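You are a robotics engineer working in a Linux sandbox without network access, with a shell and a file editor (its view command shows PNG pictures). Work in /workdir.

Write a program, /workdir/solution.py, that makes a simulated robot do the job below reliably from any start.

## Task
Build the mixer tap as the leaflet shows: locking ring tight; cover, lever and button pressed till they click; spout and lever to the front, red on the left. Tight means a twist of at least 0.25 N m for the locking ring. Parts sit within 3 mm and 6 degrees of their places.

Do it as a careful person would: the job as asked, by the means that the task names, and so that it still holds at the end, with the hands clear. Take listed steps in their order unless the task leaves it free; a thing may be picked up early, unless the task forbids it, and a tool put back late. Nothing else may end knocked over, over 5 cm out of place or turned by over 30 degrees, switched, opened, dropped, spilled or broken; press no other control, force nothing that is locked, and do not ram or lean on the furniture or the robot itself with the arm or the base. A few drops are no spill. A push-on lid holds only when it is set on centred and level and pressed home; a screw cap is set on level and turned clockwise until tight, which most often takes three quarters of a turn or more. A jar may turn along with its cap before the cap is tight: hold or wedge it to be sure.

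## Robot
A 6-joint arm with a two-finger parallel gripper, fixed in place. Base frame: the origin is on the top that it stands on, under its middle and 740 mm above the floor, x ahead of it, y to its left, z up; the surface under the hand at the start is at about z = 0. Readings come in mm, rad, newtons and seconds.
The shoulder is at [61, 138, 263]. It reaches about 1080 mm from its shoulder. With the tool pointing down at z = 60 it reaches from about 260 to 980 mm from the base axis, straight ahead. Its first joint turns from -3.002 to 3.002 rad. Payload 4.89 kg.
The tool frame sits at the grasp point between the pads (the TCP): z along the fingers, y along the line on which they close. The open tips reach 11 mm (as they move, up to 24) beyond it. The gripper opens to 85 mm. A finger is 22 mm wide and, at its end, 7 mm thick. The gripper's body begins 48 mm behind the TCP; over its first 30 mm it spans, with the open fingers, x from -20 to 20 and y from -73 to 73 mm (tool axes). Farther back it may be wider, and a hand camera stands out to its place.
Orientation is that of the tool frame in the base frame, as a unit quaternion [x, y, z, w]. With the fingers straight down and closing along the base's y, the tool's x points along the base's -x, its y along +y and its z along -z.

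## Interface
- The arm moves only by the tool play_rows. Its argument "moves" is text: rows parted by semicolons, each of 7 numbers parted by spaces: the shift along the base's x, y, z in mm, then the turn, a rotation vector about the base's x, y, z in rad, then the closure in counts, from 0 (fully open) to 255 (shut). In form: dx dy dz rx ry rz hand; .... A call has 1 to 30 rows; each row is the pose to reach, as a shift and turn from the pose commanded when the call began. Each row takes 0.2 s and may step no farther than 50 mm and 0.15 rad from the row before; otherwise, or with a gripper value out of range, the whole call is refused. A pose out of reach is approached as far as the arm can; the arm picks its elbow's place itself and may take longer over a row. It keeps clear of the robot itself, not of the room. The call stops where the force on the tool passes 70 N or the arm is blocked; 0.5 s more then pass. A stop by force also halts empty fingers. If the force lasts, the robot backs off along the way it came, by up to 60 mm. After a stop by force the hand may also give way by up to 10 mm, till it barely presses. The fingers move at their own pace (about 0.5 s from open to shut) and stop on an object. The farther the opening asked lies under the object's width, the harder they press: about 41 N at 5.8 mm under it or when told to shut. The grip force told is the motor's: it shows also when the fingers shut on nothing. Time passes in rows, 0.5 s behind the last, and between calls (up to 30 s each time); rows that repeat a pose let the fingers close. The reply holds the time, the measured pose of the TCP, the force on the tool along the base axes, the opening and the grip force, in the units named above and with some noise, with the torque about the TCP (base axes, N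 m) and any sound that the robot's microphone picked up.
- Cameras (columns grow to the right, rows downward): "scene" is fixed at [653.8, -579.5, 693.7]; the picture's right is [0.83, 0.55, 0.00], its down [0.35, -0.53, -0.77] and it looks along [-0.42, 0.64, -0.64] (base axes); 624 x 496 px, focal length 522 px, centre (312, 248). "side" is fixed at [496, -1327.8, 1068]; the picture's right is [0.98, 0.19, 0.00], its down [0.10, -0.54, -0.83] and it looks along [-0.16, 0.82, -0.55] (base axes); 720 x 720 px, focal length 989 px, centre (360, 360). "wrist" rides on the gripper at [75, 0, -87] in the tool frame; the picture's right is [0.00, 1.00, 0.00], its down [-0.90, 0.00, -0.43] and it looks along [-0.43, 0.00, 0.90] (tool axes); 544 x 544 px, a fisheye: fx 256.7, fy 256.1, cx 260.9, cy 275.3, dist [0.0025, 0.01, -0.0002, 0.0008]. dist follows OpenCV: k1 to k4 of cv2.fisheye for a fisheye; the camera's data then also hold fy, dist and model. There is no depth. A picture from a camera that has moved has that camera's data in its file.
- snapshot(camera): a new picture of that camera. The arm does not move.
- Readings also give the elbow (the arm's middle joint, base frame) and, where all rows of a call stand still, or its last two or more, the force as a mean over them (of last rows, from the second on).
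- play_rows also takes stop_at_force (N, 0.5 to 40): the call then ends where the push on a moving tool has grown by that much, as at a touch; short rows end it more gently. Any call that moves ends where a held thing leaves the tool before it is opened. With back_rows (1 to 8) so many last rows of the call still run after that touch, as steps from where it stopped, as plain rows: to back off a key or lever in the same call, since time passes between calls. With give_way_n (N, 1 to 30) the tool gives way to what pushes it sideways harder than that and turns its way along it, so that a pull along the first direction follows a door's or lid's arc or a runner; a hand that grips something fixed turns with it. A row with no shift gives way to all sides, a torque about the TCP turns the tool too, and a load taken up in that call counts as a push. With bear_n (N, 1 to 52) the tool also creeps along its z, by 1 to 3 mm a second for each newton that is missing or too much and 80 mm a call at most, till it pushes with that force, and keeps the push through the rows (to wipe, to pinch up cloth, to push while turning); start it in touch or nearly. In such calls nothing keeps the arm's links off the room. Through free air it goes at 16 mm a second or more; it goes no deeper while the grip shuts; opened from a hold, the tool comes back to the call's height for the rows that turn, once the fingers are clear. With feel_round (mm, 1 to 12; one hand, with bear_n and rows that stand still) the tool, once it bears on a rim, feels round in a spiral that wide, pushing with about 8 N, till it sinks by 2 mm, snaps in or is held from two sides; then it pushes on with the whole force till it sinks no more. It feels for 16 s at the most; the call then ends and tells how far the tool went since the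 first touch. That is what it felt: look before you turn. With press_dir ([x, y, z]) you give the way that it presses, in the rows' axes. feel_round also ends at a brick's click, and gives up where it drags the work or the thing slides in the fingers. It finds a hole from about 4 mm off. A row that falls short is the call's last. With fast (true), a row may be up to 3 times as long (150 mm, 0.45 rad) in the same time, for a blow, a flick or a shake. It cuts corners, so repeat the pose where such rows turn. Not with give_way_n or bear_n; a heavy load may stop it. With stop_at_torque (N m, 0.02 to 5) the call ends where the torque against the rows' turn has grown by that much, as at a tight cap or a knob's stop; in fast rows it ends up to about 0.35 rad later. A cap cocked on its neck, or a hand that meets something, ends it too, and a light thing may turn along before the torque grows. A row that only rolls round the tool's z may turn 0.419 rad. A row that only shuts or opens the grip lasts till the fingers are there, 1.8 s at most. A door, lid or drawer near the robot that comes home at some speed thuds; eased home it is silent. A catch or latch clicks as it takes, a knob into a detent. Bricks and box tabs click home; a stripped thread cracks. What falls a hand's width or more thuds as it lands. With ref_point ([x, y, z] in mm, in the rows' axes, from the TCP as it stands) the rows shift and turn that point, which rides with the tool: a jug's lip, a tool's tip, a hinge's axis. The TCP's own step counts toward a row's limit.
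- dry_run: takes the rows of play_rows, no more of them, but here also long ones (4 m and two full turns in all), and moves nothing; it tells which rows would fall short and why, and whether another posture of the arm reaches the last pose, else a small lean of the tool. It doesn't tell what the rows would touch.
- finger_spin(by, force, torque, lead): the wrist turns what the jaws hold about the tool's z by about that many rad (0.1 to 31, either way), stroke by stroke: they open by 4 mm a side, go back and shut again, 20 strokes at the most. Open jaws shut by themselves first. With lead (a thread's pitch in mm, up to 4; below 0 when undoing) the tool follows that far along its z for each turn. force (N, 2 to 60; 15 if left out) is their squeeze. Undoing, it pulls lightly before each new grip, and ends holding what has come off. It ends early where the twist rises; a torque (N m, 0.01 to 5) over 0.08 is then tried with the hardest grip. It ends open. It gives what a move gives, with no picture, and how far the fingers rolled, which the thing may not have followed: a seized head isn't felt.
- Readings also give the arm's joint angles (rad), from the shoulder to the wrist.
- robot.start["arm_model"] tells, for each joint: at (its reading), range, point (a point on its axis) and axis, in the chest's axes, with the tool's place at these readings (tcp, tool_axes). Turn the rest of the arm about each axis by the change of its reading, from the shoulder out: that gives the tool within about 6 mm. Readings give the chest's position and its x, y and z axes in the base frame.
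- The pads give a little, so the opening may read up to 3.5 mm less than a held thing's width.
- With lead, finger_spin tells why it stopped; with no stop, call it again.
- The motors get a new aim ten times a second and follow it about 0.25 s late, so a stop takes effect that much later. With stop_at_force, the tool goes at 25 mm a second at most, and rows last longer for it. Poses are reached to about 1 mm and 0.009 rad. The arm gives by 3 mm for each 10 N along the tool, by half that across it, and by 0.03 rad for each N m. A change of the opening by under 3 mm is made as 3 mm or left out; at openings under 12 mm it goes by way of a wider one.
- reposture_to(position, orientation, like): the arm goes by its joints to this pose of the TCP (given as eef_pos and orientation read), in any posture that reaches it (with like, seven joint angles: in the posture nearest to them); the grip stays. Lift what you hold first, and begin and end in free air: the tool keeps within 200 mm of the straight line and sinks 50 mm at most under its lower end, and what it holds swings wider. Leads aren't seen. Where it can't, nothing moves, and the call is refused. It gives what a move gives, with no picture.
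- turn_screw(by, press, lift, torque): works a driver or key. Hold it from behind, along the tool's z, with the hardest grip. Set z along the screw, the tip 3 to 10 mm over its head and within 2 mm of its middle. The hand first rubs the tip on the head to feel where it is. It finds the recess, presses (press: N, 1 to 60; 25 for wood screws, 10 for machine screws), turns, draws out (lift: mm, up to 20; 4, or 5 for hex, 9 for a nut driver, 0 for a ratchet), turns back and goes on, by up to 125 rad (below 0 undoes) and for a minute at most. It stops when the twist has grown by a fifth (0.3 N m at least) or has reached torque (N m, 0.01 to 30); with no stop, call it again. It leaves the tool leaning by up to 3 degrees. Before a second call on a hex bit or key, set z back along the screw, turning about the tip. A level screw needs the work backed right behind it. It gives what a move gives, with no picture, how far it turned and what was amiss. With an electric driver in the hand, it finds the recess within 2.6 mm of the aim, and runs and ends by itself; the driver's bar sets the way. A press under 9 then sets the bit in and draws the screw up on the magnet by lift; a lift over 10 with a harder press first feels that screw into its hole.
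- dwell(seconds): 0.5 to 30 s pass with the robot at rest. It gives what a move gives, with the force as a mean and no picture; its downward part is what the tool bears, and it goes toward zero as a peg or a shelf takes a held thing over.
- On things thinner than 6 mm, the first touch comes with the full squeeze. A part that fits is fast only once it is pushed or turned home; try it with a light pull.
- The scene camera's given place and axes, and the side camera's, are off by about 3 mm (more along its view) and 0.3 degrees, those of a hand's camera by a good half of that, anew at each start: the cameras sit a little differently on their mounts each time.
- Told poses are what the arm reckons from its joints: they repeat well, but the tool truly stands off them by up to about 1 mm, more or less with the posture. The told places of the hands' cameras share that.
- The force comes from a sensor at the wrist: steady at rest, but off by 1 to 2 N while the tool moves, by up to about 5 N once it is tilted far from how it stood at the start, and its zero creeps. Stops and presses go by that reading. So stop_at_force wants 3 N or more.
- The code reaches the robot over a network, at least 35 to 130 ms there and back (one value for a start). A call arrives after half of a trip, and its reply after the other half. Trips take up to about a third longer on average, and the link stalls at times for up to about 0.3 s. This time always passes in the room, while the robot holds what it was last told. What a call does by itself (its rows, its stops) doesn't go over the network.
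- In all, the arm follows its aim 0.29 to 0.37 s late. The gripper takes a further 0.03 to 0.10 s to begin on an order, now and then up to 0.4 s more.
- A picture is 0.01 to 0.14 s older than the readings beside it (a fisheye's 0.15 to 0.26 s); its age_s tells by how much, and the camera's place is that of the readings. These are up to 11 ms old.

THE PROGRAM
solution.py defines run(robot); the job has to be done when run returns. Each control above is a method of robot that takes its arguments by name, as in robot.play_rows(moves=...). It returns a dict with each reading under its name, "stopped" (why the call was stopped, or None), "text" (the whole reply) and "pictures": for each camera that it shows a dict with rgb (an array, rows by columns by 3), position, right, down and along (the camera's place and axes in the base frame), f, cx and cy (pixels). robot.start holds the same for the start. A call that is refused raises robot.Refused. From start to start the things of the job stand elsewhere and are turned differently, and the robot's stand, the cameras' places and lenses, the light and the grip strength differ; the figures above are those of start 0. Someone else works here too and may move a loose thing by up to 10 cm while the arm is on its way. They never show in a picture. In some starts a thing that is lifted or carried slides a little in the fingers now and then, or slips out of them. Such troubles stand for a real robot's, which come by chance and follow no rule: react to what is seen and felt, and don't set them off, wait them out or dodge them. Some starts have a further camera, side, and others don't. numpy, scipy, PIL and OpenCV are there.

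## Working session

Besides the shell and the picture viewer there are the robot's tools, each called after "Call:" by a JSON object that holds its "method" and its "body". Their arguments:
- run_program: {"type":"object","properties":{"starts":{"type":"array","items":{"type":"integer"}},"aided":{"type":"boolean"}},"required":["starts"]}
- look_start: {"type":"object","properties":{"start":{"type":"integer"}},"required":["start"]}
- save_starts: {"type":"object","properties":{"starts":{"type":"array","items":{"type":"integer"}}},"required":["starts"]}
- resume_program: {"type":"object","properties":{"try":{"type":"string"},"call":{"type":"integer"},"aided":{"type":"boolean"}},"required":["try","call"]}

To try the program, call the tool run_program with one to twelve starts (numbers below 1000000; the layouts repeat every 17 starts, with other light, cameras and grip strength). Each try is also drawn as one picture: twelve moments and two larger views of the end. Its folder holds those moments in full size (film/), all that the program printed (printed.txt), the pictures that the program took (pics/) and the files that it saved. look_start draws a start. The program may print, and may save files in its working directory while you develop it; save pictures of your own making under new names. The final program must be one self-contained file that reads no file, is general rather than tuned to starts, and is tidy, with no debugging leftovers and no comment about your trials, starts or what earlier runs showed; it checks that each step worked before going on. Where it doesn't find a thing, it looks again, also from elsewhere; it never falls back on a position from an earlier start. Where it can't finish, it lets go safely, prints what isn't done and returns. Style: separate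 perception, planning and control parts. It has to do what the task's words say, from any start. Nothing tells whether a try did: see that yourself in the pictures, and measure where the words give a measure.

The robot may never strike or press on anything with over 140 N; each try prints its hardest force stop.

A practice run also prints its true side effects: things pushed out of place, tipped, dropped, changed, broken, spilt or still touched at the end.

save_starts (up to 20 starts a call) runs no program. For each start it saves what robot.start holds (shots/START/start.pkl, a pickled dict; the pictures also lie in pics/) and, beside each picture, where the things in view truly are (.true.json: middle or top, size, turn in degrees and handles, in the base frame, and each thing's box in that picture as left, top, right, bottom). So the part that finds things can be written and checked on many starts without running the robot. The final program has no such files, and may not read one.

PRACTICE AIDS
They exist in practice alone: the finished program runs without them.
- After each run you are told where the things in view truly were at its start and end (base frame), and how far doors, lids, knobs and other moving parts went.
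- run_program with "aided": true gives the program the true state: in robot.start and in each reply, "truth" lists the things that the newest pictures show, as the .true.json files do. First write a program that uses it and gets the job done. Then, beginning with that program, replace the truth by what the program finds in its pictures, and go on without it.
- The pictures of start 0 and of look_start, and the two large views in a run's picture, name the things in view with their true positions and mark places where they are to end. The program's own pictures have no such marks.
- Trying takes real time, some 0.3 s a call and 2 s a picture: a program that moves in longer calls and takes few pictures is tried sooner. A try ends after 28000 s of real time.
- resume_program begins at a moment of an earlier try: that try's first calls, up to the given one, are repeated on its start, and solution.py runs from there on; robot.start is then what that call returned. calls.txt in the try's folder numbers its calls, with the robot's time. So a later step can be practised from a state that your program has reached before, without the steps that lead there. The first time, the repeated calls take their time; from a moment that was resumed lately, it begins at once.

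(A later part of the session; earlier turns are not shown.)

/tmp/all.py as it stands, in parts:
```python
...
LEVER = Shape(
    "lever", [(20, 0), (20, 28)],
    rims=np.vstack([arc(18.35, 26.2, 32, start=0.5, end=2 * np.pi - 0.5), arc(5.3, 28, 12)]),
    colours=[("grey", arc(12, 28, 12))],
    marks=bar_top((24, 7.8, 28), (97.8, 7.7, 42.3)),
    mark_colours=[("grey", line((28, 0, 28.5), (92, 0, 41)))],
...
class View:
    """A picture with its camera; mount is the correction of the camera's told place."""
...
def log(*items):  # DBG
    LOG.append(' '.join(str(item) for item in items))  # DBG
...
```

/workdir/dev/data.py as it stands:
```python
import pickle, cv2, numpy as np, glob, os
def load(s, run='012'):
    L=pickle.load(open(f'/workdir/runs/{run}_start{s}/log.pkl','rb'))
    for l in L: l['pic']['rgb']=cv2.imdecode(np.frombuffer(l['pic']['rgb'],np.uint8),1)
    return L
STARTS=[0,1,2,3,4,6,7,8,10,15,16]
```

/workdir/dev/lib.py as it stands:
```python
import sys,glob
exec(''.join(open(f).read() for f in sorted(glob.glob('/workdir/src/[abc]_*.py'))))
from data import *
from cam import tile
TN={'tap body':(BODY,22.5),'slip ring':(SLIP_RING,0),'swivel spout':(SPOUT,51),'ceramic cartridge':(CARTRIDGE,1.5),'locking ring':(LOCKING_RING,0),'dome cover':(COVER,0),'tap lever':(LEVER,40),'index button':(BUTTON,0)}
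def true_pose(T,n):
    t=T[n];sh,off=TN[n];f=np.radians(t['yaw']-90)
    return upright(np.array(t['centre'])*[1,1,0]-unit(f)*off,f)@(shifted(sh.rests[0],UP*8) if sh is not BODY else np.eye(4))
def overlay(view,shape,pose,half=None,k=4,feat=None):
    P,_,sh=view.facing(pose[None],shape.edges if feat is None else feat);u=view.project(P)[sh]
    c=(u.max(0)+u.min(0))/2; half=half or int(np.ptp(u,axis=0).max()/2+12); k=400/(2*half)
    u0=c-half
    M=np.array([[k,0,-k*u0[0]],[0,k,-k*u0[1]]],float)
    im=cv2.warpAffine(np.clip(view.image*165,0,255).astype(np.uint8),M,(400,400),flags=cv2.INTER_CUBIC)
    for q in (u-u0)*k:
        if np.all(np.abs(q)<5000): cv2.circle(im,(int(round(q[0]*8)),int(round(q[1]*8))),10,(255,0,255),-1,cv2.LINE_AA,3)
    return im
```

Call:
{"method": "run_program", "body": {"starts": [50,51,52,53,54,55,56,57,58,59,60,61], "aided": true}}

```text
start 50: the program ran to its end; ended at 509 s after 288 calls; force stops 0; side effects: none; picture: runs/045_start50/film.png
truly, at the start (base frame, mm): slip ring middle [226.0, 396.0, 19.0], turned -83.0 degrees; swivel spout middle [322.0, 282.0, 35.0], turned -83.0 degrees; ceramic cartridge middle [372.0, 405.0, 44.0], turned 92.0 degrees; locking ring middle [234.0, -193.0, 21.0], turned 112.0 degrees; dome cover middle [234.0, -311.0, 23.0], turned 151.0 degrees; tap lever middle [372.0, -240.0, 30.0], turned 111.0 degrees; index button middle [319.0, -108.0, 16.0], turned -101.0 degrees; leaflet middle [551.0, 64.0, 133.0], turned -91.0 degrees; spout board middle [293.0, 339.0, 19.0], turned -83.0 degrees; tap body middle [331.0, 80.0, 53.0], turned -90.0 degrees
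truly, at the end (base frame, mm): slip ring middle [354.0, 80.0, 39.0], turned -132.0 degrees; swivel spout middle [302.0, 81.0, 70.0], turned -92.0 degrees; ceramic cartridge middle [352.0, 80.0, 111.0], turned -89.0 degrees; locking ring middle [353.0, 80.0, 108.0], turned 161.0 degrees; dome cover middle [353.0, 80.0, 111.0], turned -118.0 degrees; tap lever middle [313.0, 81.0, 153.0], turned -91.0 degrees; index button middle [353.0, 80.0, 160.0], turned -90.0 degrees; tap body middle [330.0, 80.0, 53.0], turned -90.0 degrees; leaflet middle [551.0, 64.0, 133.0], turned -91.0 degrees; spout board middle [292.0, 339.0, 19.0], turned -83.0 degrees; lever board middle [314.0, -210.0, 11.0], turned -90.0 degrees
Trying again: the fingers met something beside the button.
The tap is built.

start 51: the program ran to its end; ended at 539 s after 308 calls; force stops 0; side effects: none; picture: runs/045_start51/film.png
truly, at the start (base frame, mm): slip ring middle [-10.0, 345.0, 19.0], turned -57.0 degrees; swivel spout middle [127.0, 284.0, 35.0], turned -57.0 degrees; ceramic cartridge middle [121.0, 391.0, 44.0], turned -152.0 degrees; locking ring middle [457.0, 9.0, 21.0], turned -79.0 degrees; dome cover middle [388.0, -81.0, 23.0], turned -77.0 degrees; tap lever middle [584.0, -108.0, 30.0], turned 29.0 degrees; index button middle [526.0, -187.0, 16.0], turned 54.0 degrees; lever board middle [513.0, -60.0, 11.0], turned -45.0 degrees; leaflet middle [417.0, 368.0, 133.0], turned -46.0 degrees; tap body middle [319.0, 149.0, 53.0], turned -45.0 degrees
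truly, at the end (base frame, mm): slip ring middle [334.0, 165.0, 39.0], turned -88.0 degrees; swivel spout middle [298.0, 129.0, 70.0], turned -46.0 degrees; ceramic cartridge middle [333.0, 164.0, 111.0], turned -44.0 degrees; locking ring middle [334.0, 165.0, 108.0], turned -21.0 degrees; dome cover middle [334.0, 165.0, 111.0], turned -50.0 degrees; tap lever middle [306.0, 137.0, 153.0], turned -44.0 degrees; index button middle [334.0, 165.0, 160.0], turned -44.0 degrees; tap body middle [318.0, 149.0, 53.0], turned -45.0 degrees; leaflet middle [417.0, 368.0, 133.0], turned -46.0 degrees; lever board middle [513.0, -60.0, 11.0], turned -45.0 degrees; spout board middle [76.0, 322.0, 19.0], turned -57.0 degrees
Trying again: the arm was stopped on its way.
Trying again: the locking ring was not lifted.
Trying again: the fingers met something beside the cover.
The tap is built.

start 52: the program crashed; ended at 1 s after 2 calls; force stops 0; side effects: none; picture: runs/045_start52/film.png
truly, at the start (base frame, mm): slip ring middle [214.0, 236.0, 19.0], turned -79.0 degrees; swivel spout middle [318.0, 128.0, 35.0], turned -79.0 degrees; ceramic cartridge middle [383.0, 235.0, 44.0], turned -178.0 degrees; locking ring middle [211.0, -307.0, 21.0], turned 67.0 degrees; dome cover middle [242.0, -429.0, 23.0], turned -97.0 degrees; tap lever middle [366.0, -468.0, 30.0], turned -54.0 degrees; index button middle [241.0, -507.0, 16.0], turned -102.0 degrees; leaflet middle [561.0, -82.0, 133.0], turned -90.0 degrees; tap body middle [331.0, -120.0, 53.0], turned -90.0 degrees; spout board middle [285.0, 183.0, 19.0], turned -79.0 degrees
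truly, at the end (base frame, mm): slip ring middle [214.0, 236.0, 19.0], turned -79.0 degrees; swivel spout middle [318.0, 128.0, 35.0], turned -79.0 degrees; ceramic cartridge middle [383.0, 235.0, 44.0], turned -178.0 degrees; locking ring middle [211.0, -307.0, 21.0], turned 67.0 degrees; dome cover middle [242.0, -429.0, 23.0], turned -97.0 degrees; tap lever middle [366.0, -468.0, 30.0], turned -54.0 degrees; index button middle [241.0, -507.0, 16.0], turned -102.0 degrees; leaflet middle [561.0, -82.0, 133.0], turned -90.0 degrees; tap body middle [331.0, -120.0, 53.0], turned -90.0 degrees; spout board middle [285.0, 183.0, 19.0], turned -79.0 degrees
Traceback (most recent call last):
  File "solution.py", line 1795, in run
    job.build()
    ~~~~~~~~~^^
  File "solution.py", line 1781, in build
    self.find_body()
    ~~~~~~~~~~~~~~^^
  File "solution.py", line 1314, in find_body
    for view in self.lookouts():
                ~~~~~~~~~~~~~^^
  File "solution.py", line 1305, in lookouts
    yield self.view()
          ~~~~~~~~~^^
  File "solution.py", line 1288, in view
    return View(self.arm.picture(), self.mount)
  File "solution.py", line 335, in __init__
    self.image = cv2.GaussianBlur(balanced(np.asarray(picture["rgb"])), (0, 0), 0.6)
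                                  ~~~~~~~~^^^^^^^^^^^^^^^^^^^^^^^^^^^^
  File "solution.py", line 290, in balanced
    return image / (np.median(grey, axis=0) if len(grey) > 200 else 160.0).astype(np.float32)
                   ^^^^^^^^^^^^^^^^^^^^^^^^^^^^^^^^^^^^^^^^^^^^^^^^^^^^^^^^^^^^^^
AttributeError: 'float' object has no attribute 'astype'

start 53: the program ran to its end; ended at 535 s after 306 calls; force stops 0; side effects: none; picture: runs/045_start53/film.png
truly, at the start (base frame, mm): slip ring middle [227.0, 401.0, 19.0], turned -88.0 degrees; swivel spout middle [315.0, 280.0, 35.0], turned -88.0 degrees; ceramic cartridge middle [313.0, 342.0, 44.0], turned -160.0 degrees; locking ring middle [326.0, -96.0, 21.0], turned 51.0 degrees; dome cover middle [422.0, -276.0, 23.0], turned -34.0 degrees; tap lever middle [368.0, -178.0, 30.0], turned 93.0 degrees; index button middle [253.0, -308.0, 16.0], turned -6.0 degrees; leaflet middle [561.0, 84.0, 133.0], turned -91.0 degrees; tap body middle [331.0, 80.0, 53.0], turned -90.0 degrees; spout board middle [289.0, 339.0, 19.0], turned -88.0 degrees
truly, at the end (base frame, mm): slip ring middle [354.0, 80.0, 39.0], turned -140.0 degrees; swivel spout middle [302.0, 82.0, 70.0], turned -92.0 degrees; ceramic cartridge middle [352.0, 80.0, 111.0], turned -90.0 degrees; locking ring middle [353.0, 80.0, 108.0], turned 61.0 degrees; dome cover middle [353.0, 80.0, 111.0], turned -45.0 degrees; tap lever middle [313.0, 80.0, 153.0], turned -89.0 degrees; index button middle [353.0, 80.0, 160.0], turned -90.0 degrees; tap body middle [330.0, 80.0, 53.0], turned -90.0 degrees; leaflet middle [561.0, 84.0, 133.0], turned -91.0 degrees; spout board middle [289.0, 339.0, 19.0], turned -88.0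 degrees; lever board middle [320.0, -205.0, 11.0], turned -90.0 degrees
Trying again: the locking ring was not lifted.
Trying again: the fingers met something beside the cover.
The tap is built.

start 54: the program ran to its end; ended at 469 s after 256 calls; force stops 0; side effects: none; picture: runs/045_start54/film.png
truly, at the start (base frame, mm): slip ring middle [-10.0, 363.0, 19.0], turned -54.0 degrees; swivel spout middle [130.0, 310.0, 35.0], turned -54.0 degrees; ceramic cartridge middle [107.0, 387.0, 44.0], turned 105.0 degrees; locking ring middle [452.0, 57.0, 21.0], turned -39.0 degrees; dome cover middle [400.0, -72.0, 23.0], turned -169.0 degrees; tap lever middle [575.0, -20.0, 30.0], turned 82.0 degrees; index button middle [395.0, 34.0, 16.0], turned -10.0 degrees; spout board middle [77.0, 345.0, 19.0], turned -54.0 degrees
truly, at the end (base frame, mm): slip ring middle [299.0, 200.0, 39.0], turned -85.0 degrees; swivel spout middle [262.0, 164.0, 70.0], turned -45.0 degrees; ceramic cartridge middle [298.0, 199.0, 111.0], turned -44.0 degrees; locking ring middle [298.0, 200.0, 108.0], turned -5.0 degrees; dome cover middle [298.0, 200.0, 111.0], turned -91.0 degrees; tap lever middle [271.0, 172.0, 153.0], turned -45.0 degrees; index button middle [299.0, 200.0, 160.0], turned -46.0 degrees; tap body middle [283.0, 184.0, 53.0], turned -45.0 degrees; leaflet middle [440.0, 341.0, 133.0], turned -45.0 degrees; spout board middle [76.0, 345.0, 19.0], turned -54.0 degrees; lever board middle [477.0, -25.0, 11.0], turned -45.0 degrees
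The tap is built.

start 55: the program ran to its end; ended at 456 s after 245 calls; force stops 1, the hardest at 70 N; side effects: none; picture: runs/045_start55/film.png
truly, at the start (base frame, mm): slip ring middle [2.0, 315.0, 19.0], turned -58.0 degrees; swivel spout middle [139.0, 252.0, 35.0], turned -58.0 degrees; ceramic cartridge middle [85.0, 418.0, 44.0], turned 39.0 degrees; locking ring middle [468.0, -17.0, 21.0], turned -162.0 degrees; dome cover middle [520.0, -137.0, 23.0], turned 43.0 degrees; tap lever middle [637.0, -101.0, 30.0], turned 100.0 degrees; index button middle [385.0, -54.0, 16.0], turned -103.0 degrees; leaflet middle [468.0, 313.0, 133.0], turned -44.0 degrees; spout board middle [88.0, 291.0, 19.0], turned -58.0 degrees; tap body middle [319.0, 149.0, 53.0], turned -45.0 degrees
truly, at the end (base frame, mm): slip ring middle [335.0, 166.0, 39.0], turned -90.0 degrees; swivel spout middle [298.0, 129.0, 70.0], turned -46.0 degrees; ceramic cartridge middle [333.0, 165.0, 111.0], turned -45.0 degrees; locking ring middle [334.0, 165.0, 108.0], turned -123.0 degrees; dome cover middle [334.0, 165.0, 111.0], turned 114.0 degrees; tap lever middle [306.0, 137.0, 153.0], turned -44.0 degrees; index button middle [334.0, 166.0, 160.0], turned -44.0 degrees; tap body middle [318.0, 149.0, 53.0], turned -45.0 degrees; leaflet middle [468.0, 313.0, 133.0], turned -44.0 degrees; spout board middle [88.0, 292.0, 19.0], turned -58.0 degrees; lever board middle [501.0, -69.0, 11.0], turned -50.0 degrees
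The tap is built.

start 56: the program ran to its end; ended at 459 s after 240 calls; force stops 0; side effects: none; picture: runs/045_start56/film.png
truly, at the start (base frame, mm): slip ring middle [214.0, 328.0, 19.0], turned -101.0 degrees; swivel spout middle [270.0, 188.0, 35.0], turned -101.0 degrees; ceramic cartridge middle [343.0, 247.0, 44.0], turned 175.0 degrees; locking ring middle [346.0, -258.0, 21.0], turned -86.0 degrees; dome cover middle [255.0, -411.0, 23.0], turned -14.0 degrees; tap lever middle [385.0, -347.0, 30.0], turned 104.0 degrees; index button middle [394.0, -270.0, 16.0], turned 93.0 degrees; lever board middle [296.0, -331.0, 11.0], turned -86.0 degrees
truly, at the end (base frame, mm): slip ring middle [353.0, -20.0, 39.0], turned -143.0 degrees; swivel spout middle [302.0, -19.0, 70.0], turned -91.0 degrees; ceramic cartridge middle [352.0, -20.0, 111.0], turned -90.0 degrees; locking ring middle [353.0, -20.0, 108.0], turned -55.0 degrees; dome cover middle [353.0, -20.0, 111.0], turned 67.0 degrees; tap lever middle [313.0, -20.0, 153.0], turned -91.0 degrees; index button middle [353.0, -20.0, 160.0], turned -89.0 degrees; tap body middle [330.0, -20.0, 53.0], turned -90.0 degrees; leaflet middle [552.0, 0.0, 133.0], turned -90.0 degrees; spout board middle [259.0, 252.0, 19.0], turned -102.0 degrees; lever board middle [296.0, -331.0, 11.0], turned -86.0 degrees
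The tap is built.

start 57: the program ran to its end; ended at 447 s after 257 calls; force stops 0; side effects: none; picture: runs/045_start57/film.png
truly, at the start (base frame, mm): slip ring middle [848.0, -214.0, 19.0], turned -168.0 degrees; swivel spout middle [744.0, -322.0, 35.0], turned -167.0 degrees; ceramic cartridge middle [820.0, -290.0, 44.0], turned -68.0 degrees; locking ring middle [304.0, -221.0, 21.0], turned -137.0 degrees; dome cover middle [257.0, -389.0, 23.0], turned -74.0 degrees; tap lever middle [134.0, -322.0, 30.0], turned -23.0 degrees; index button middle [238.0, -214.0, 16.0], turned 77.0 degrees; tap body middle [480.0, -330.0, 53.0], turned -180.0 degrees
truly, at the end (base frame, mm): slip ring middle [479.0, -354.0, 39.0], turned 165.0 degrees; swivel spout middle [480.0, -302.0, 70.0], turned 179.0 degrees; ceramic cartridge middle [480.0, -352.0, 111.0], turned 180.0 degrees; locking ring middle [480.0, -353.0, 108.0], turned 179.0 degrees; dome cover middle [480.0, -353.0, 111.0], turned -93.0 degrees; tap lever middle [480.0, -313.0, 153.0], turned 180.0 degrees; index button middle [480.0, -353.0, 160.0], turned -179.0 degrees; tap body middle [480.0, -331.0, 53.0], turned 180.0 degrees; leaflet middle [479.0, -558.0, 133.0], turned -180.0 degrees; lever board middle [195.0, -320.0, 11.0], turned -180.0 degrees; spout board middle [798.0, -287.0, 19.0], turned -168.0 degrees
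The tap is built.

start 58: the program ran to its end; ended at 511 s after 275 calls; force stops 0; side effects: none; picture: runs/045_start58/film.png
truly, at the start (base frame, mm): slip ring middle [223.0, 462.0, 19.0], turned -113.0 degrees; swivel spout middle [251.0, 315.0, 35.0], turned -113.0 degrees; ceramic cartridge middle [356.0, 343.0, 44.0], turned -36.0 degrees; locking ring middle [354.0, -147.0, 21.0], turned -86.0 degrees; dome cover middle [234.0, -233.0, 23.0], turned 69.0 degrees; tap lever middle [364.0, -296.0, 30.0], turned 88.0 degrees; index button middle [299.0, -171.0, 16.0], turned 160.0 degrees; leaflet middle [558.0, 38.0, 133.0], turned -92.0 degrees; lever board middle [304.0, -244.0, 11.0], turned -95.0 degrees
truly, at the end (base frame, mm): slip ring middle [352.0, 80.0, 39.0], turned -173.0 degrees; swivel spout middle [302.0, 80.0, 70.0], turned -91.0 degrees; ceramic cartridge middle [351.0, 80.0, 111.0], turned -90.0 degrees; locking ring middle [353.0, 80.0, 108.0], turned -48.0 degrees; dome cover middle [353.0, 80.0, 111.0], turned 157.0 degrees; tap lever middle [313.0, 80.0, 153.0], turned -90.0 degrees; index button middle [353.0, 80.0, 160.0], turned -90.0 degrees; tap body middle [330.0, 80.0, 53.0], turned -90.0 degrees; leaflet middle [558.0, 38.0, 133.0], turned -92.0 degrees; spout board middle [252.0, 379.0, 19.0], turned -113.0 degrees; lever board middle [304.0, -244.0, 11.0], turned -95.0 degrees
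Trying again: the spout was not lifted.
The tap is built.

start 59: the program ran to its end; ended at 447 s after 253 calls; force stops 0; side effects: none; picture: runs/045_start59/film.png
truly, at the start (base frame, mm): slip ring middle [832.0, -217.0, 19.0], turned 167.0 degrees; swivel spout middle [692.0, -269.0, 35.0], turned 167.0 degrees; ceramic cartridge middle [845.0, -301.0, 44.0], turned 88.0 degrees; locking ring middle [148.0, -253.0, 21.0], turned -10.0 degrees; dome cover middle [236.0, -256.0, 23.0], turned 20.0 degrees; tap lever middle [118.0, -347.0, 30.0], turned 97.0 degrees; index button middle [210.0, -323.0, 16.0], turned -116.0 degrees; lever board middle [198.0, -284.0, 11.0], turned -176.0 degrees; leaflet middle [449.0, -536.0, 133.0], turned -177.0 degrees; tap body middle [480.0, -331.0, 53.0], turned -180.0 degrees
truly, at the end (base frame, mm): slip ring middle [480.0, -354.0, 39.0], turned 118.0 degrees; swivel spout middle [480.0, -303.0, 70.0], turned 179.0 degrees; ceramic cartridge middle [480.0, -352.0, 111.0], turned 179.0 degrees; locking ring middle [480.0, -353.0, 108.0], turned -34.0 degrees; dome cover middle [480.0, -353.0, 111.0], turned 3.0 degrees; tap lever middle [480.0, -314.0, 153.0], turned 180.0 degrees; index button middle [480.0, -354.0, 160.0], turned 180.0 degrees; tap body middle [480.0, -331.0, 53.0], turned 180.0 degrees; leaflet middle [449.0, -536.0, 133.0], turned -177.0 degrees; spout board middle [755.0, -261.0, 19.0], turned 167.0 degrees; lever board middle [198.0, -284.0, 11.0], turned -176.0 degrees
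The tap is built.

start 60: the program ran to its end; ended at 1667 s after 774 calls; force stops 0; side effects: none; picture: runs/045_start60/film.png
truly, at the start (base frame, mm): slip ring middle [231.0, 856.0, 19.0], turned -104.0 degrees; swivel spout middle [281.0, 714.0, 35.0], turned -104.0 degrees; ceramic cartridge middle [227.0, 793.0, 44.0], turned -13.0 degrees; locking ring middle [389.0, 302.0, 21.0], turned 99.0 degrees; dome cover middle [397.0, 90.0, 23.0], turned 17.0 degrees; tap lever middle [316.0, 103.0, 30.0], turned -2.0 degrees; index button middle [405.0, 180.0, 16.0], turned 143.0 degrees; lever board middle [309.0, 200.0, 11.0], turned -92.0 degrees; leaflet middle [554.0, 481.0, 133.0], turned -89.0 degrees
truly, at the end (base frame, mm): slip ring middle [354.0, 479.0, 39.0], turned 162.0 degrees; swivel spout middle [303.0, 480.0, 70.0], turned -91.0 degrees; ceramic cartridge middle [352.0, 480.0, 111.0], turned -90.0 degrees; locking ring middle [354.0, 480.0, 108.0], turned 55.0 degrees; dome cover middle [354.0, 480.0, 111.0], turned 28.0 degrees; tap lever middle [314.0, 480.0, 153.0], turned -91.0 degrees; index button middle [354.0, 480.0, 160.0], turned -91.0 degrees; tap body middle [331.0, 480.0, 53.0], turned -90.0 degrees; leaflet middle [569.0, 485.0, 133.0], turned -85.0 degrees; lever board middle [309.0, 200.0, 11.0], turned -92.0 degrees; spout board middle [274.0, 778.0, 19.0], turned -104.0 degrees
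Trying again: the fingers did not close on the locking ring.
Trying again: the arm was stopped on its way.
Trying again: the fingers met something beside the lever.
Trying again: the fingers met something beside the lever.
Trying again: the lever does not go on.
Trying again: the lever does not go on.
Trying again: the fingers met something beside the lever.
Trying again: the fingers met something beside the lever.
Trying again: the fingers met something beside the lever.
Trying again: the lever does not go on.
Trying again: the lever was not lifted.
Trying again: the arm was stopped on its way.
The tap is built.

start 61: the program ran to its end; ended at 466 s after 240 calls; force stops 0; side effects: none; picture: runs/045_start61/film.png
truly, at the start (base frame, mm): slip ring middle [240.0, 418.0, 19.0], turned -104.0 degrees; swivel spout middle [291.0, 277.0, 35.0], turned -104.0 degrees; ceramic cartridge middle [358.0, 343.0, 44.0], turned 136.0 degrees; locking ring middle [322.0, -114.0, 21.0], turned 2.0 degrees; dome cover middle [407.0, -217.0, 23.0], turned -1.0 degrees; tap lever middle [379.0, -324.0, 30.0], turned 58.0 degrees; index button middle [321.0, -235.0, 16.0], turned 152.0 degrees; lever board middle [299.0, -201.0, 11.0], turned -93.0 degrees; leaflet middle [551.0, 82.0, 133.0], turned -90.0 degrees
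truly, at the end (base frame, mm): slip ring middle [353.0, 80.0, 39.0], turned -158.0 degrees; swivel spout middle [302.0, 80.0, 70.0], turned -91.0 degrees; ceramic cartridge middle [352.0, 80.0, 111.0], turned -90.0 degrees; locking ring middle [353.0, 80.0, 108.0], turned 26.0 degrees; dome cover middle [353.0, 80.0, 111.0], turned -13.0 degrees; tap lever middle [314.0, 80.0, 153.0], turned -90.0 degrees; index button middle [354.0, 80.0, 160.0], turned -89.0 degrees; tap body middle [331.0, 80.0, 53.0], turned -90.0 degrees; leaflet middle [551.0, 82.0, 133.0], turned -90.0 degrees; spout board middle [283.0, 341.0, 19.0], turned -104.0 degrees; lever board middle [299.0, -201.0, 11.0], turned -93.0 degrees
The tap is built.
```

```bash
cd /workdir; python3 dev/judge.py 045 | cut -c1-400
```

```text
50 butt:reach !fingers met something beside the button.
51 !arm was stopped on its way. S !locking ring was not lifted. S !fingers met something beside the cover. swing button 0.89 -5.1
52 
53 spou:L65.1 !locking ring was not lifted. S !fingers met something beside the cover. cove:L21.1 S
54 leve:plate 0.23 [-0.2 -0.1 0.
55 spou:FORCESTOP
56 
57 
58 !spout was not lifted. S swing button 0.87 10.2
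59 
60 !fingers did not close on the locking ring. S !arm was stopped on its way. S !fingers met something beside the lever. !fingers met something beside the lever. leve:L17.6 !lever does not go on. !lever does not go on. !fingers met something beside the lever. !fingers met something beside the lever. !fingers met something beside the lever. leve:plate 0.27 [-0.7 -0.1 -0 leve:L16.1 !lever does not g
61 cart:L27.0 leve:plate 0.26 [-0.1 0.1 0.0
```

```bash
cd /workdir && ls runs/045_start52/pics; grep -B7 -A4 'passed\|blocked' runs/045_start55/log.txt | cut -c1-260; echo; python3 dev/sum.py 045 60 | sed -n '/leve/p' | cut -c1-420; grep 'TRUTH tap lever\|TRUTH leaf\|^survey' runs/045_start60/log.txt | cut -c1-130 | head -24
```

```text
000_scene.json
000_scene.png
000_side.json
000_side.png
000_wrist.json
000_wrist.png
002_wrist.json
002_wrist.png
      t78 [182.  278.3 124.3] F[ 0.  -0.1 -0.1] w85.0 
      picture
   above 0.72 last 0.71 [182.2 278.5  61.3] tilt 3.6 [0.1 0.1 -0.2 | 0.3 0.4 0.0]
   settled 0.72 [0.1 0.0 -0.1 | 0.5 0.9 0.1]
      t80 [181.7 278.1  93.6] F[ 0.4 -0.7  0.2] w65.1 
      t82 [181.9 278.3  69.7] F[-0.1 -0.3 -0.1] w65.1 
      t83 [182.1 278.6  70.7] F[-0.3 -0.5 -0.4] w65.1 
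      t85 [182.6 279.   71.3] F[-0.2 -0.7  0.5] w52.6 stops so far: 1, the hardest at 70 N / stopped in row 2: the force on the tool passed its limit at 70 N (the readings are from after the stop); the commanded pose is now the measured one
      t86 [183.9 280.2  74.5] F[ 0.1 -0.2 -3. ] w52.6 stops so far: 1, the hardest at 70 N
      t90 [184.3 279.7 156.1] F[ 0.  -0.2 -3.1] w52.6 stops so far: 1, the hardest at 70 N
      t92 [335.4 164.6 184.7] F[-0.2  0.2 -3.4] w52.6 stops so far: 1, the hardest at 70 N
      picture

  leve: LEFT@z191.5 !!arm was stopped on its way. 
  leve: on tap 0.16 [-1.9 18.1 -0.3 | 2.1 20.2 -1.1] S s0.54 !!fingers met something beside the lever. 
  leve: s0.53 !!fingers met something beside the lever. 
  leve: k0.40(0.5 0.9 0.6 p-0.1 y3.0) L17.6 F14.8 F13.7 k0.35(-0.4 -0.1 -0.3 p-0.0 y2.8) L15.5 F15.6 F15.3 k0.31(-0.4 -0.1 -0.4 p-0.0 y-2.9) L15.5 F15.3 F15.4 !!lever does not go on. 
  leve: k0.36(-0.5 1.5 -0.4 p-0.0 y3.9) L13.5 F9.5 F8.9 SLID0.42>0.21(1.1 -0.8 0.2 p-11.7 y0.1) L15.9 F14.2 F13.5 k0.35(0.2 -1.2 0.2 p0.0 y-2.7) L15.4 F15.0 F14.1 !!lever does not go on. 
  leve: !!fingers met something beside the lever. 
  leve: !!fingers met something beside the lever. 
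  leve: lean23 !!fingers met something beside the lever. 
  leve: k0.37(-1.0 -0.7 -0.9 p-0.0 y-3.7) L15.9 F12.6 F12.0 SLID0.46>0.29(-0.9 -0.8 -0.3 p-12.0 y-0.3) k0.49(0.3 -0.1 0.3 p0.0 y-0.8) L16.1 F14.0 F14.3 k0.34(-0.2 1.3 -0.1 p-0.0 y-1.9) L14.4 F14.7 F14.3 !!lever does not go on. 
  leve: lean11 LEFT@z126.5 !!lever was not lifted. 
  leve: S s0.24 MOVED(-93.5,-8.2) s0.36 MOVED(-104.2,-11.2) s0.27 MOVED(-111.1,-11.7) s0.34 MOVED(-2.0,74.6) s0.38 s0.31 MOVED(-2.9,83.6) S S s0.28 s0.33 s0.30 S s0.38 s0.44 s0.39 UP(91 -> 30) S s0.19 MOVED(5.3,11.9) s0.37 MOVED(8.9,8.1) s0.20 MOVED(9.2,-4.3) lean11 k0.68(-0.5 -0.9 -0.4 p-0.1 y1.0) L11.1 F-2.8 T1.1 <snap> P1 
survey {'slip ring': ([231, 855, 23], 0.91), 'cover': ([396, 89, 38], 0.8), 'locking ring': ([388, 301, 33], 0.77), 'cartridge': (
   TRUTH tap lever [316.0, 103.0, 30.0] -> [419.0, 298.0, 20.0] yaw -2.0 138.0 tilt 165
   TRUTH leaflet [555.0, 481.0, 133.0] -> [558.0, 482.0, 133.0] yaw -88.0 -88.0 tilt 0
   TRUTH tap lever [419.0, 298.0, 20.0] -> [309.0, 479.0, 182.0] yaw 138.0 90.0 tilt 163
   TRUTH tap lever [309.0, 479.0, 182.0] -> [312.0, 475.0, 171.0] yaw 90.0 94.0 tilt 180
   TRUTH tap lever [311.0, 474.0, 172.0] -> [422.0, 297.0, 19.0] yaw 97.0 141.0 tilt 166
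   TRUTH tap lever [422.0, 297.0, 19.0] -> [308.0, 480.0, 185.0] yaw 141.0 90.0 tilt 165
   TRUTH tap lever [308.0, 480.0, 185.0] -> [308.0, 473.0, 167.0] yaw 90.0 98.0 tilt 175
   TRUTH tap lever [308.0, 473.0, 167.0] -> [312.0, 472.0, 169.0] yaw 98.0 99.0 tilt 176
   TRUTH tap lever [312.0, 472.0, 169.0] -> [430.0, 294.0, 19.0] yaw 99.0 147.0 tilt 167
   TRUTH leaflet [562.0, 483.0, 133.0] -> [565.0, 484.0, 133.0] yaw -87.0 -86.0 tilt 0
   TRUTH leaflet [565.0, 484.0, 133.0] -> [568.0, 484.0, 133.0] yaw -86.0 -85.0 tilt 0
   TRUTH tap lever [430.0, 294.0, 19.0] -> [310.0, 479.0, 183.0] yaw 147.0 89.0 tilt 166
   TRUTH tap lever [310.0, 479.0, 183.0] -> [309.0, 482.0, 170.0] yaw 89.0 83.0 tilt 178
   TRUTH tap lever [309.0, 482.0, 170.0] -> [310.0, 484.0, 178.0] yaw 83.0 83.0 tilt 170
   TRUTH tap lever [310.0, 484.0, 178.0] -> [310.0, 486.0, 171.0] yaw 83.0 81.0 tilt 177
   TRUTH tap lever [310.0, 486.0, 171.0] -> [426.0, 298.0, 18.0] yaw 81.0 134.0 tilt 169
   TRUTH tap lever [426.0, 298.0, 18.0] -> [415.0, 317.0, 19.0] yaw 134.0 10.0 tilt 88
   TRUTH tap lever [415.0, 317.0, 19.0] -> [258.0, 237.0, 19.0] yaw 10.0 -42.0 tilt 24
   TRUTH tap lever [258.0, 237.0, 19.0] -> [314.0, 480.0, 188.0] yaw -42.0 -92.0 tilt 5
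   TRUTH tap lever [314.0, 480.0, 188.0] -> [314.0, 480.0, 153.0] yaw -92.0 -91.0 tilt 0
```

View /workdir/runs/045_start52/pics/002_wrist.png

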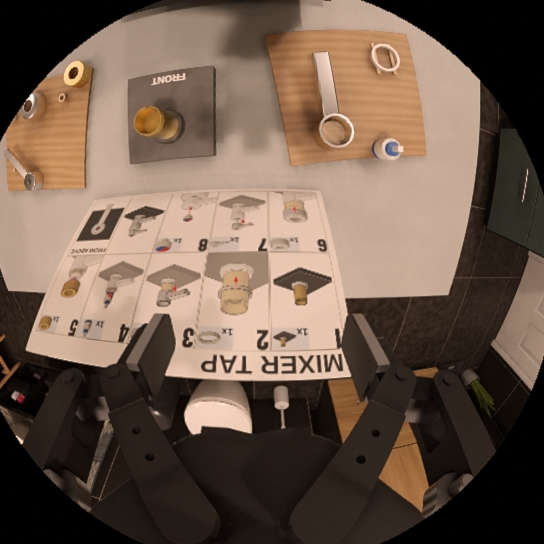

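```bash
cd /workdir/dev && cat > w5.py <<'EOF'
from lib import *
from PIL import Image
seen={}
for f in sorted(glob.glob('/workdir/runs/*/pics/000_wrist.png')+glob.glob('/workdir/shots/*/pics/000_wrist.png')):
    s=f.split('/')[3].split('start')[-1]
    if s in seen: continue
    px=np.array(Image.open(f).convert('RGB'),np.float32)[::3,::3].reshape(-1,3); v=px.max(1); b=px[v>0.6*np.percentile(v,90)]
    sat=np.ptp(b,axis=1)/b.max(1)
    c=np.log((b[:,[0,2]]+1)/(b[:,1:2]+1)); H,xe,ye=np.histogram2d(*c.T,bins=50,range=[[-.5,.5]]*2); i,j=np.unravel_index(cv2.GaussianBlur(H,(0,0),1).argmax(),H.shape)
    seen[s]=(round(xe[i]+.01,2),round(ye[j]+.01,2),round(float(np.percentile(sat,3)),2),round(float(np.median(sat)),2))
print(len(seen),' '.join('%s:%s/%s/%s/%s'%(k,*v) for k,v in sorted(seen.items(),key=lambda kv:kv[1][0]-kv[1][1])[:5]+sorted(seen.items(),key=lambda kv:kv[1][0]-kv[1][1])[-7:]))
L=load(60,'045')
R=[r for r in L if r['tag'] in('spot','above') and r['shape']=='lever' and r['truth']['tap lever']['tilt']>150]
print(len(R),[r['truth']['tap lever']['centre'] for r in R[:5]],R[0]['truth']['tap lever'])
ims=[overlay(View(r['pic'],r['mount']),LEVER,r['pose']) for r in R[:3]]
Image.fromarray(np.hstack(ims)).save('/workdir/pics/w1.png')
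EOF
python3 w5.py
```

```text
62 38:-0.01/-0.03/0.02/0.04 55:-0.01/-0.03/0.02/0.03 45:0.01/-0.01/0.01/0.04 19:0.01/-0.03/0.01/0.05 22:0.01/-0.03/0.03/0.05 16:0.07/-0.11/0.1/0.16 9:0.07/-0.11/0.15/0.18 18:0.09/-0.11/0.14/0.17 51:0.09/-0.11/0.17/0.19 12:0.09/-0.11/0.16/0.18 44:0.11/-0.11/0.18/0.2 52:0.15/-0.11/0.22/0.25
53 [[419.0, 298.0, 20.0], [419.0, 298.0, 20.0], [419.0, 298.0, 20.0], [419.0, 298.0, 20.0], [419.0, 298.0, 20.0]] {'name': 'tap lever', 'centre': [419.0, 298.0, 20.0], 'size': [40.0, 120.0, 43.0], 'yaw': 138.0, 'tilt': 165, 'foot_top_z': [-17.0, 56.0]}
```

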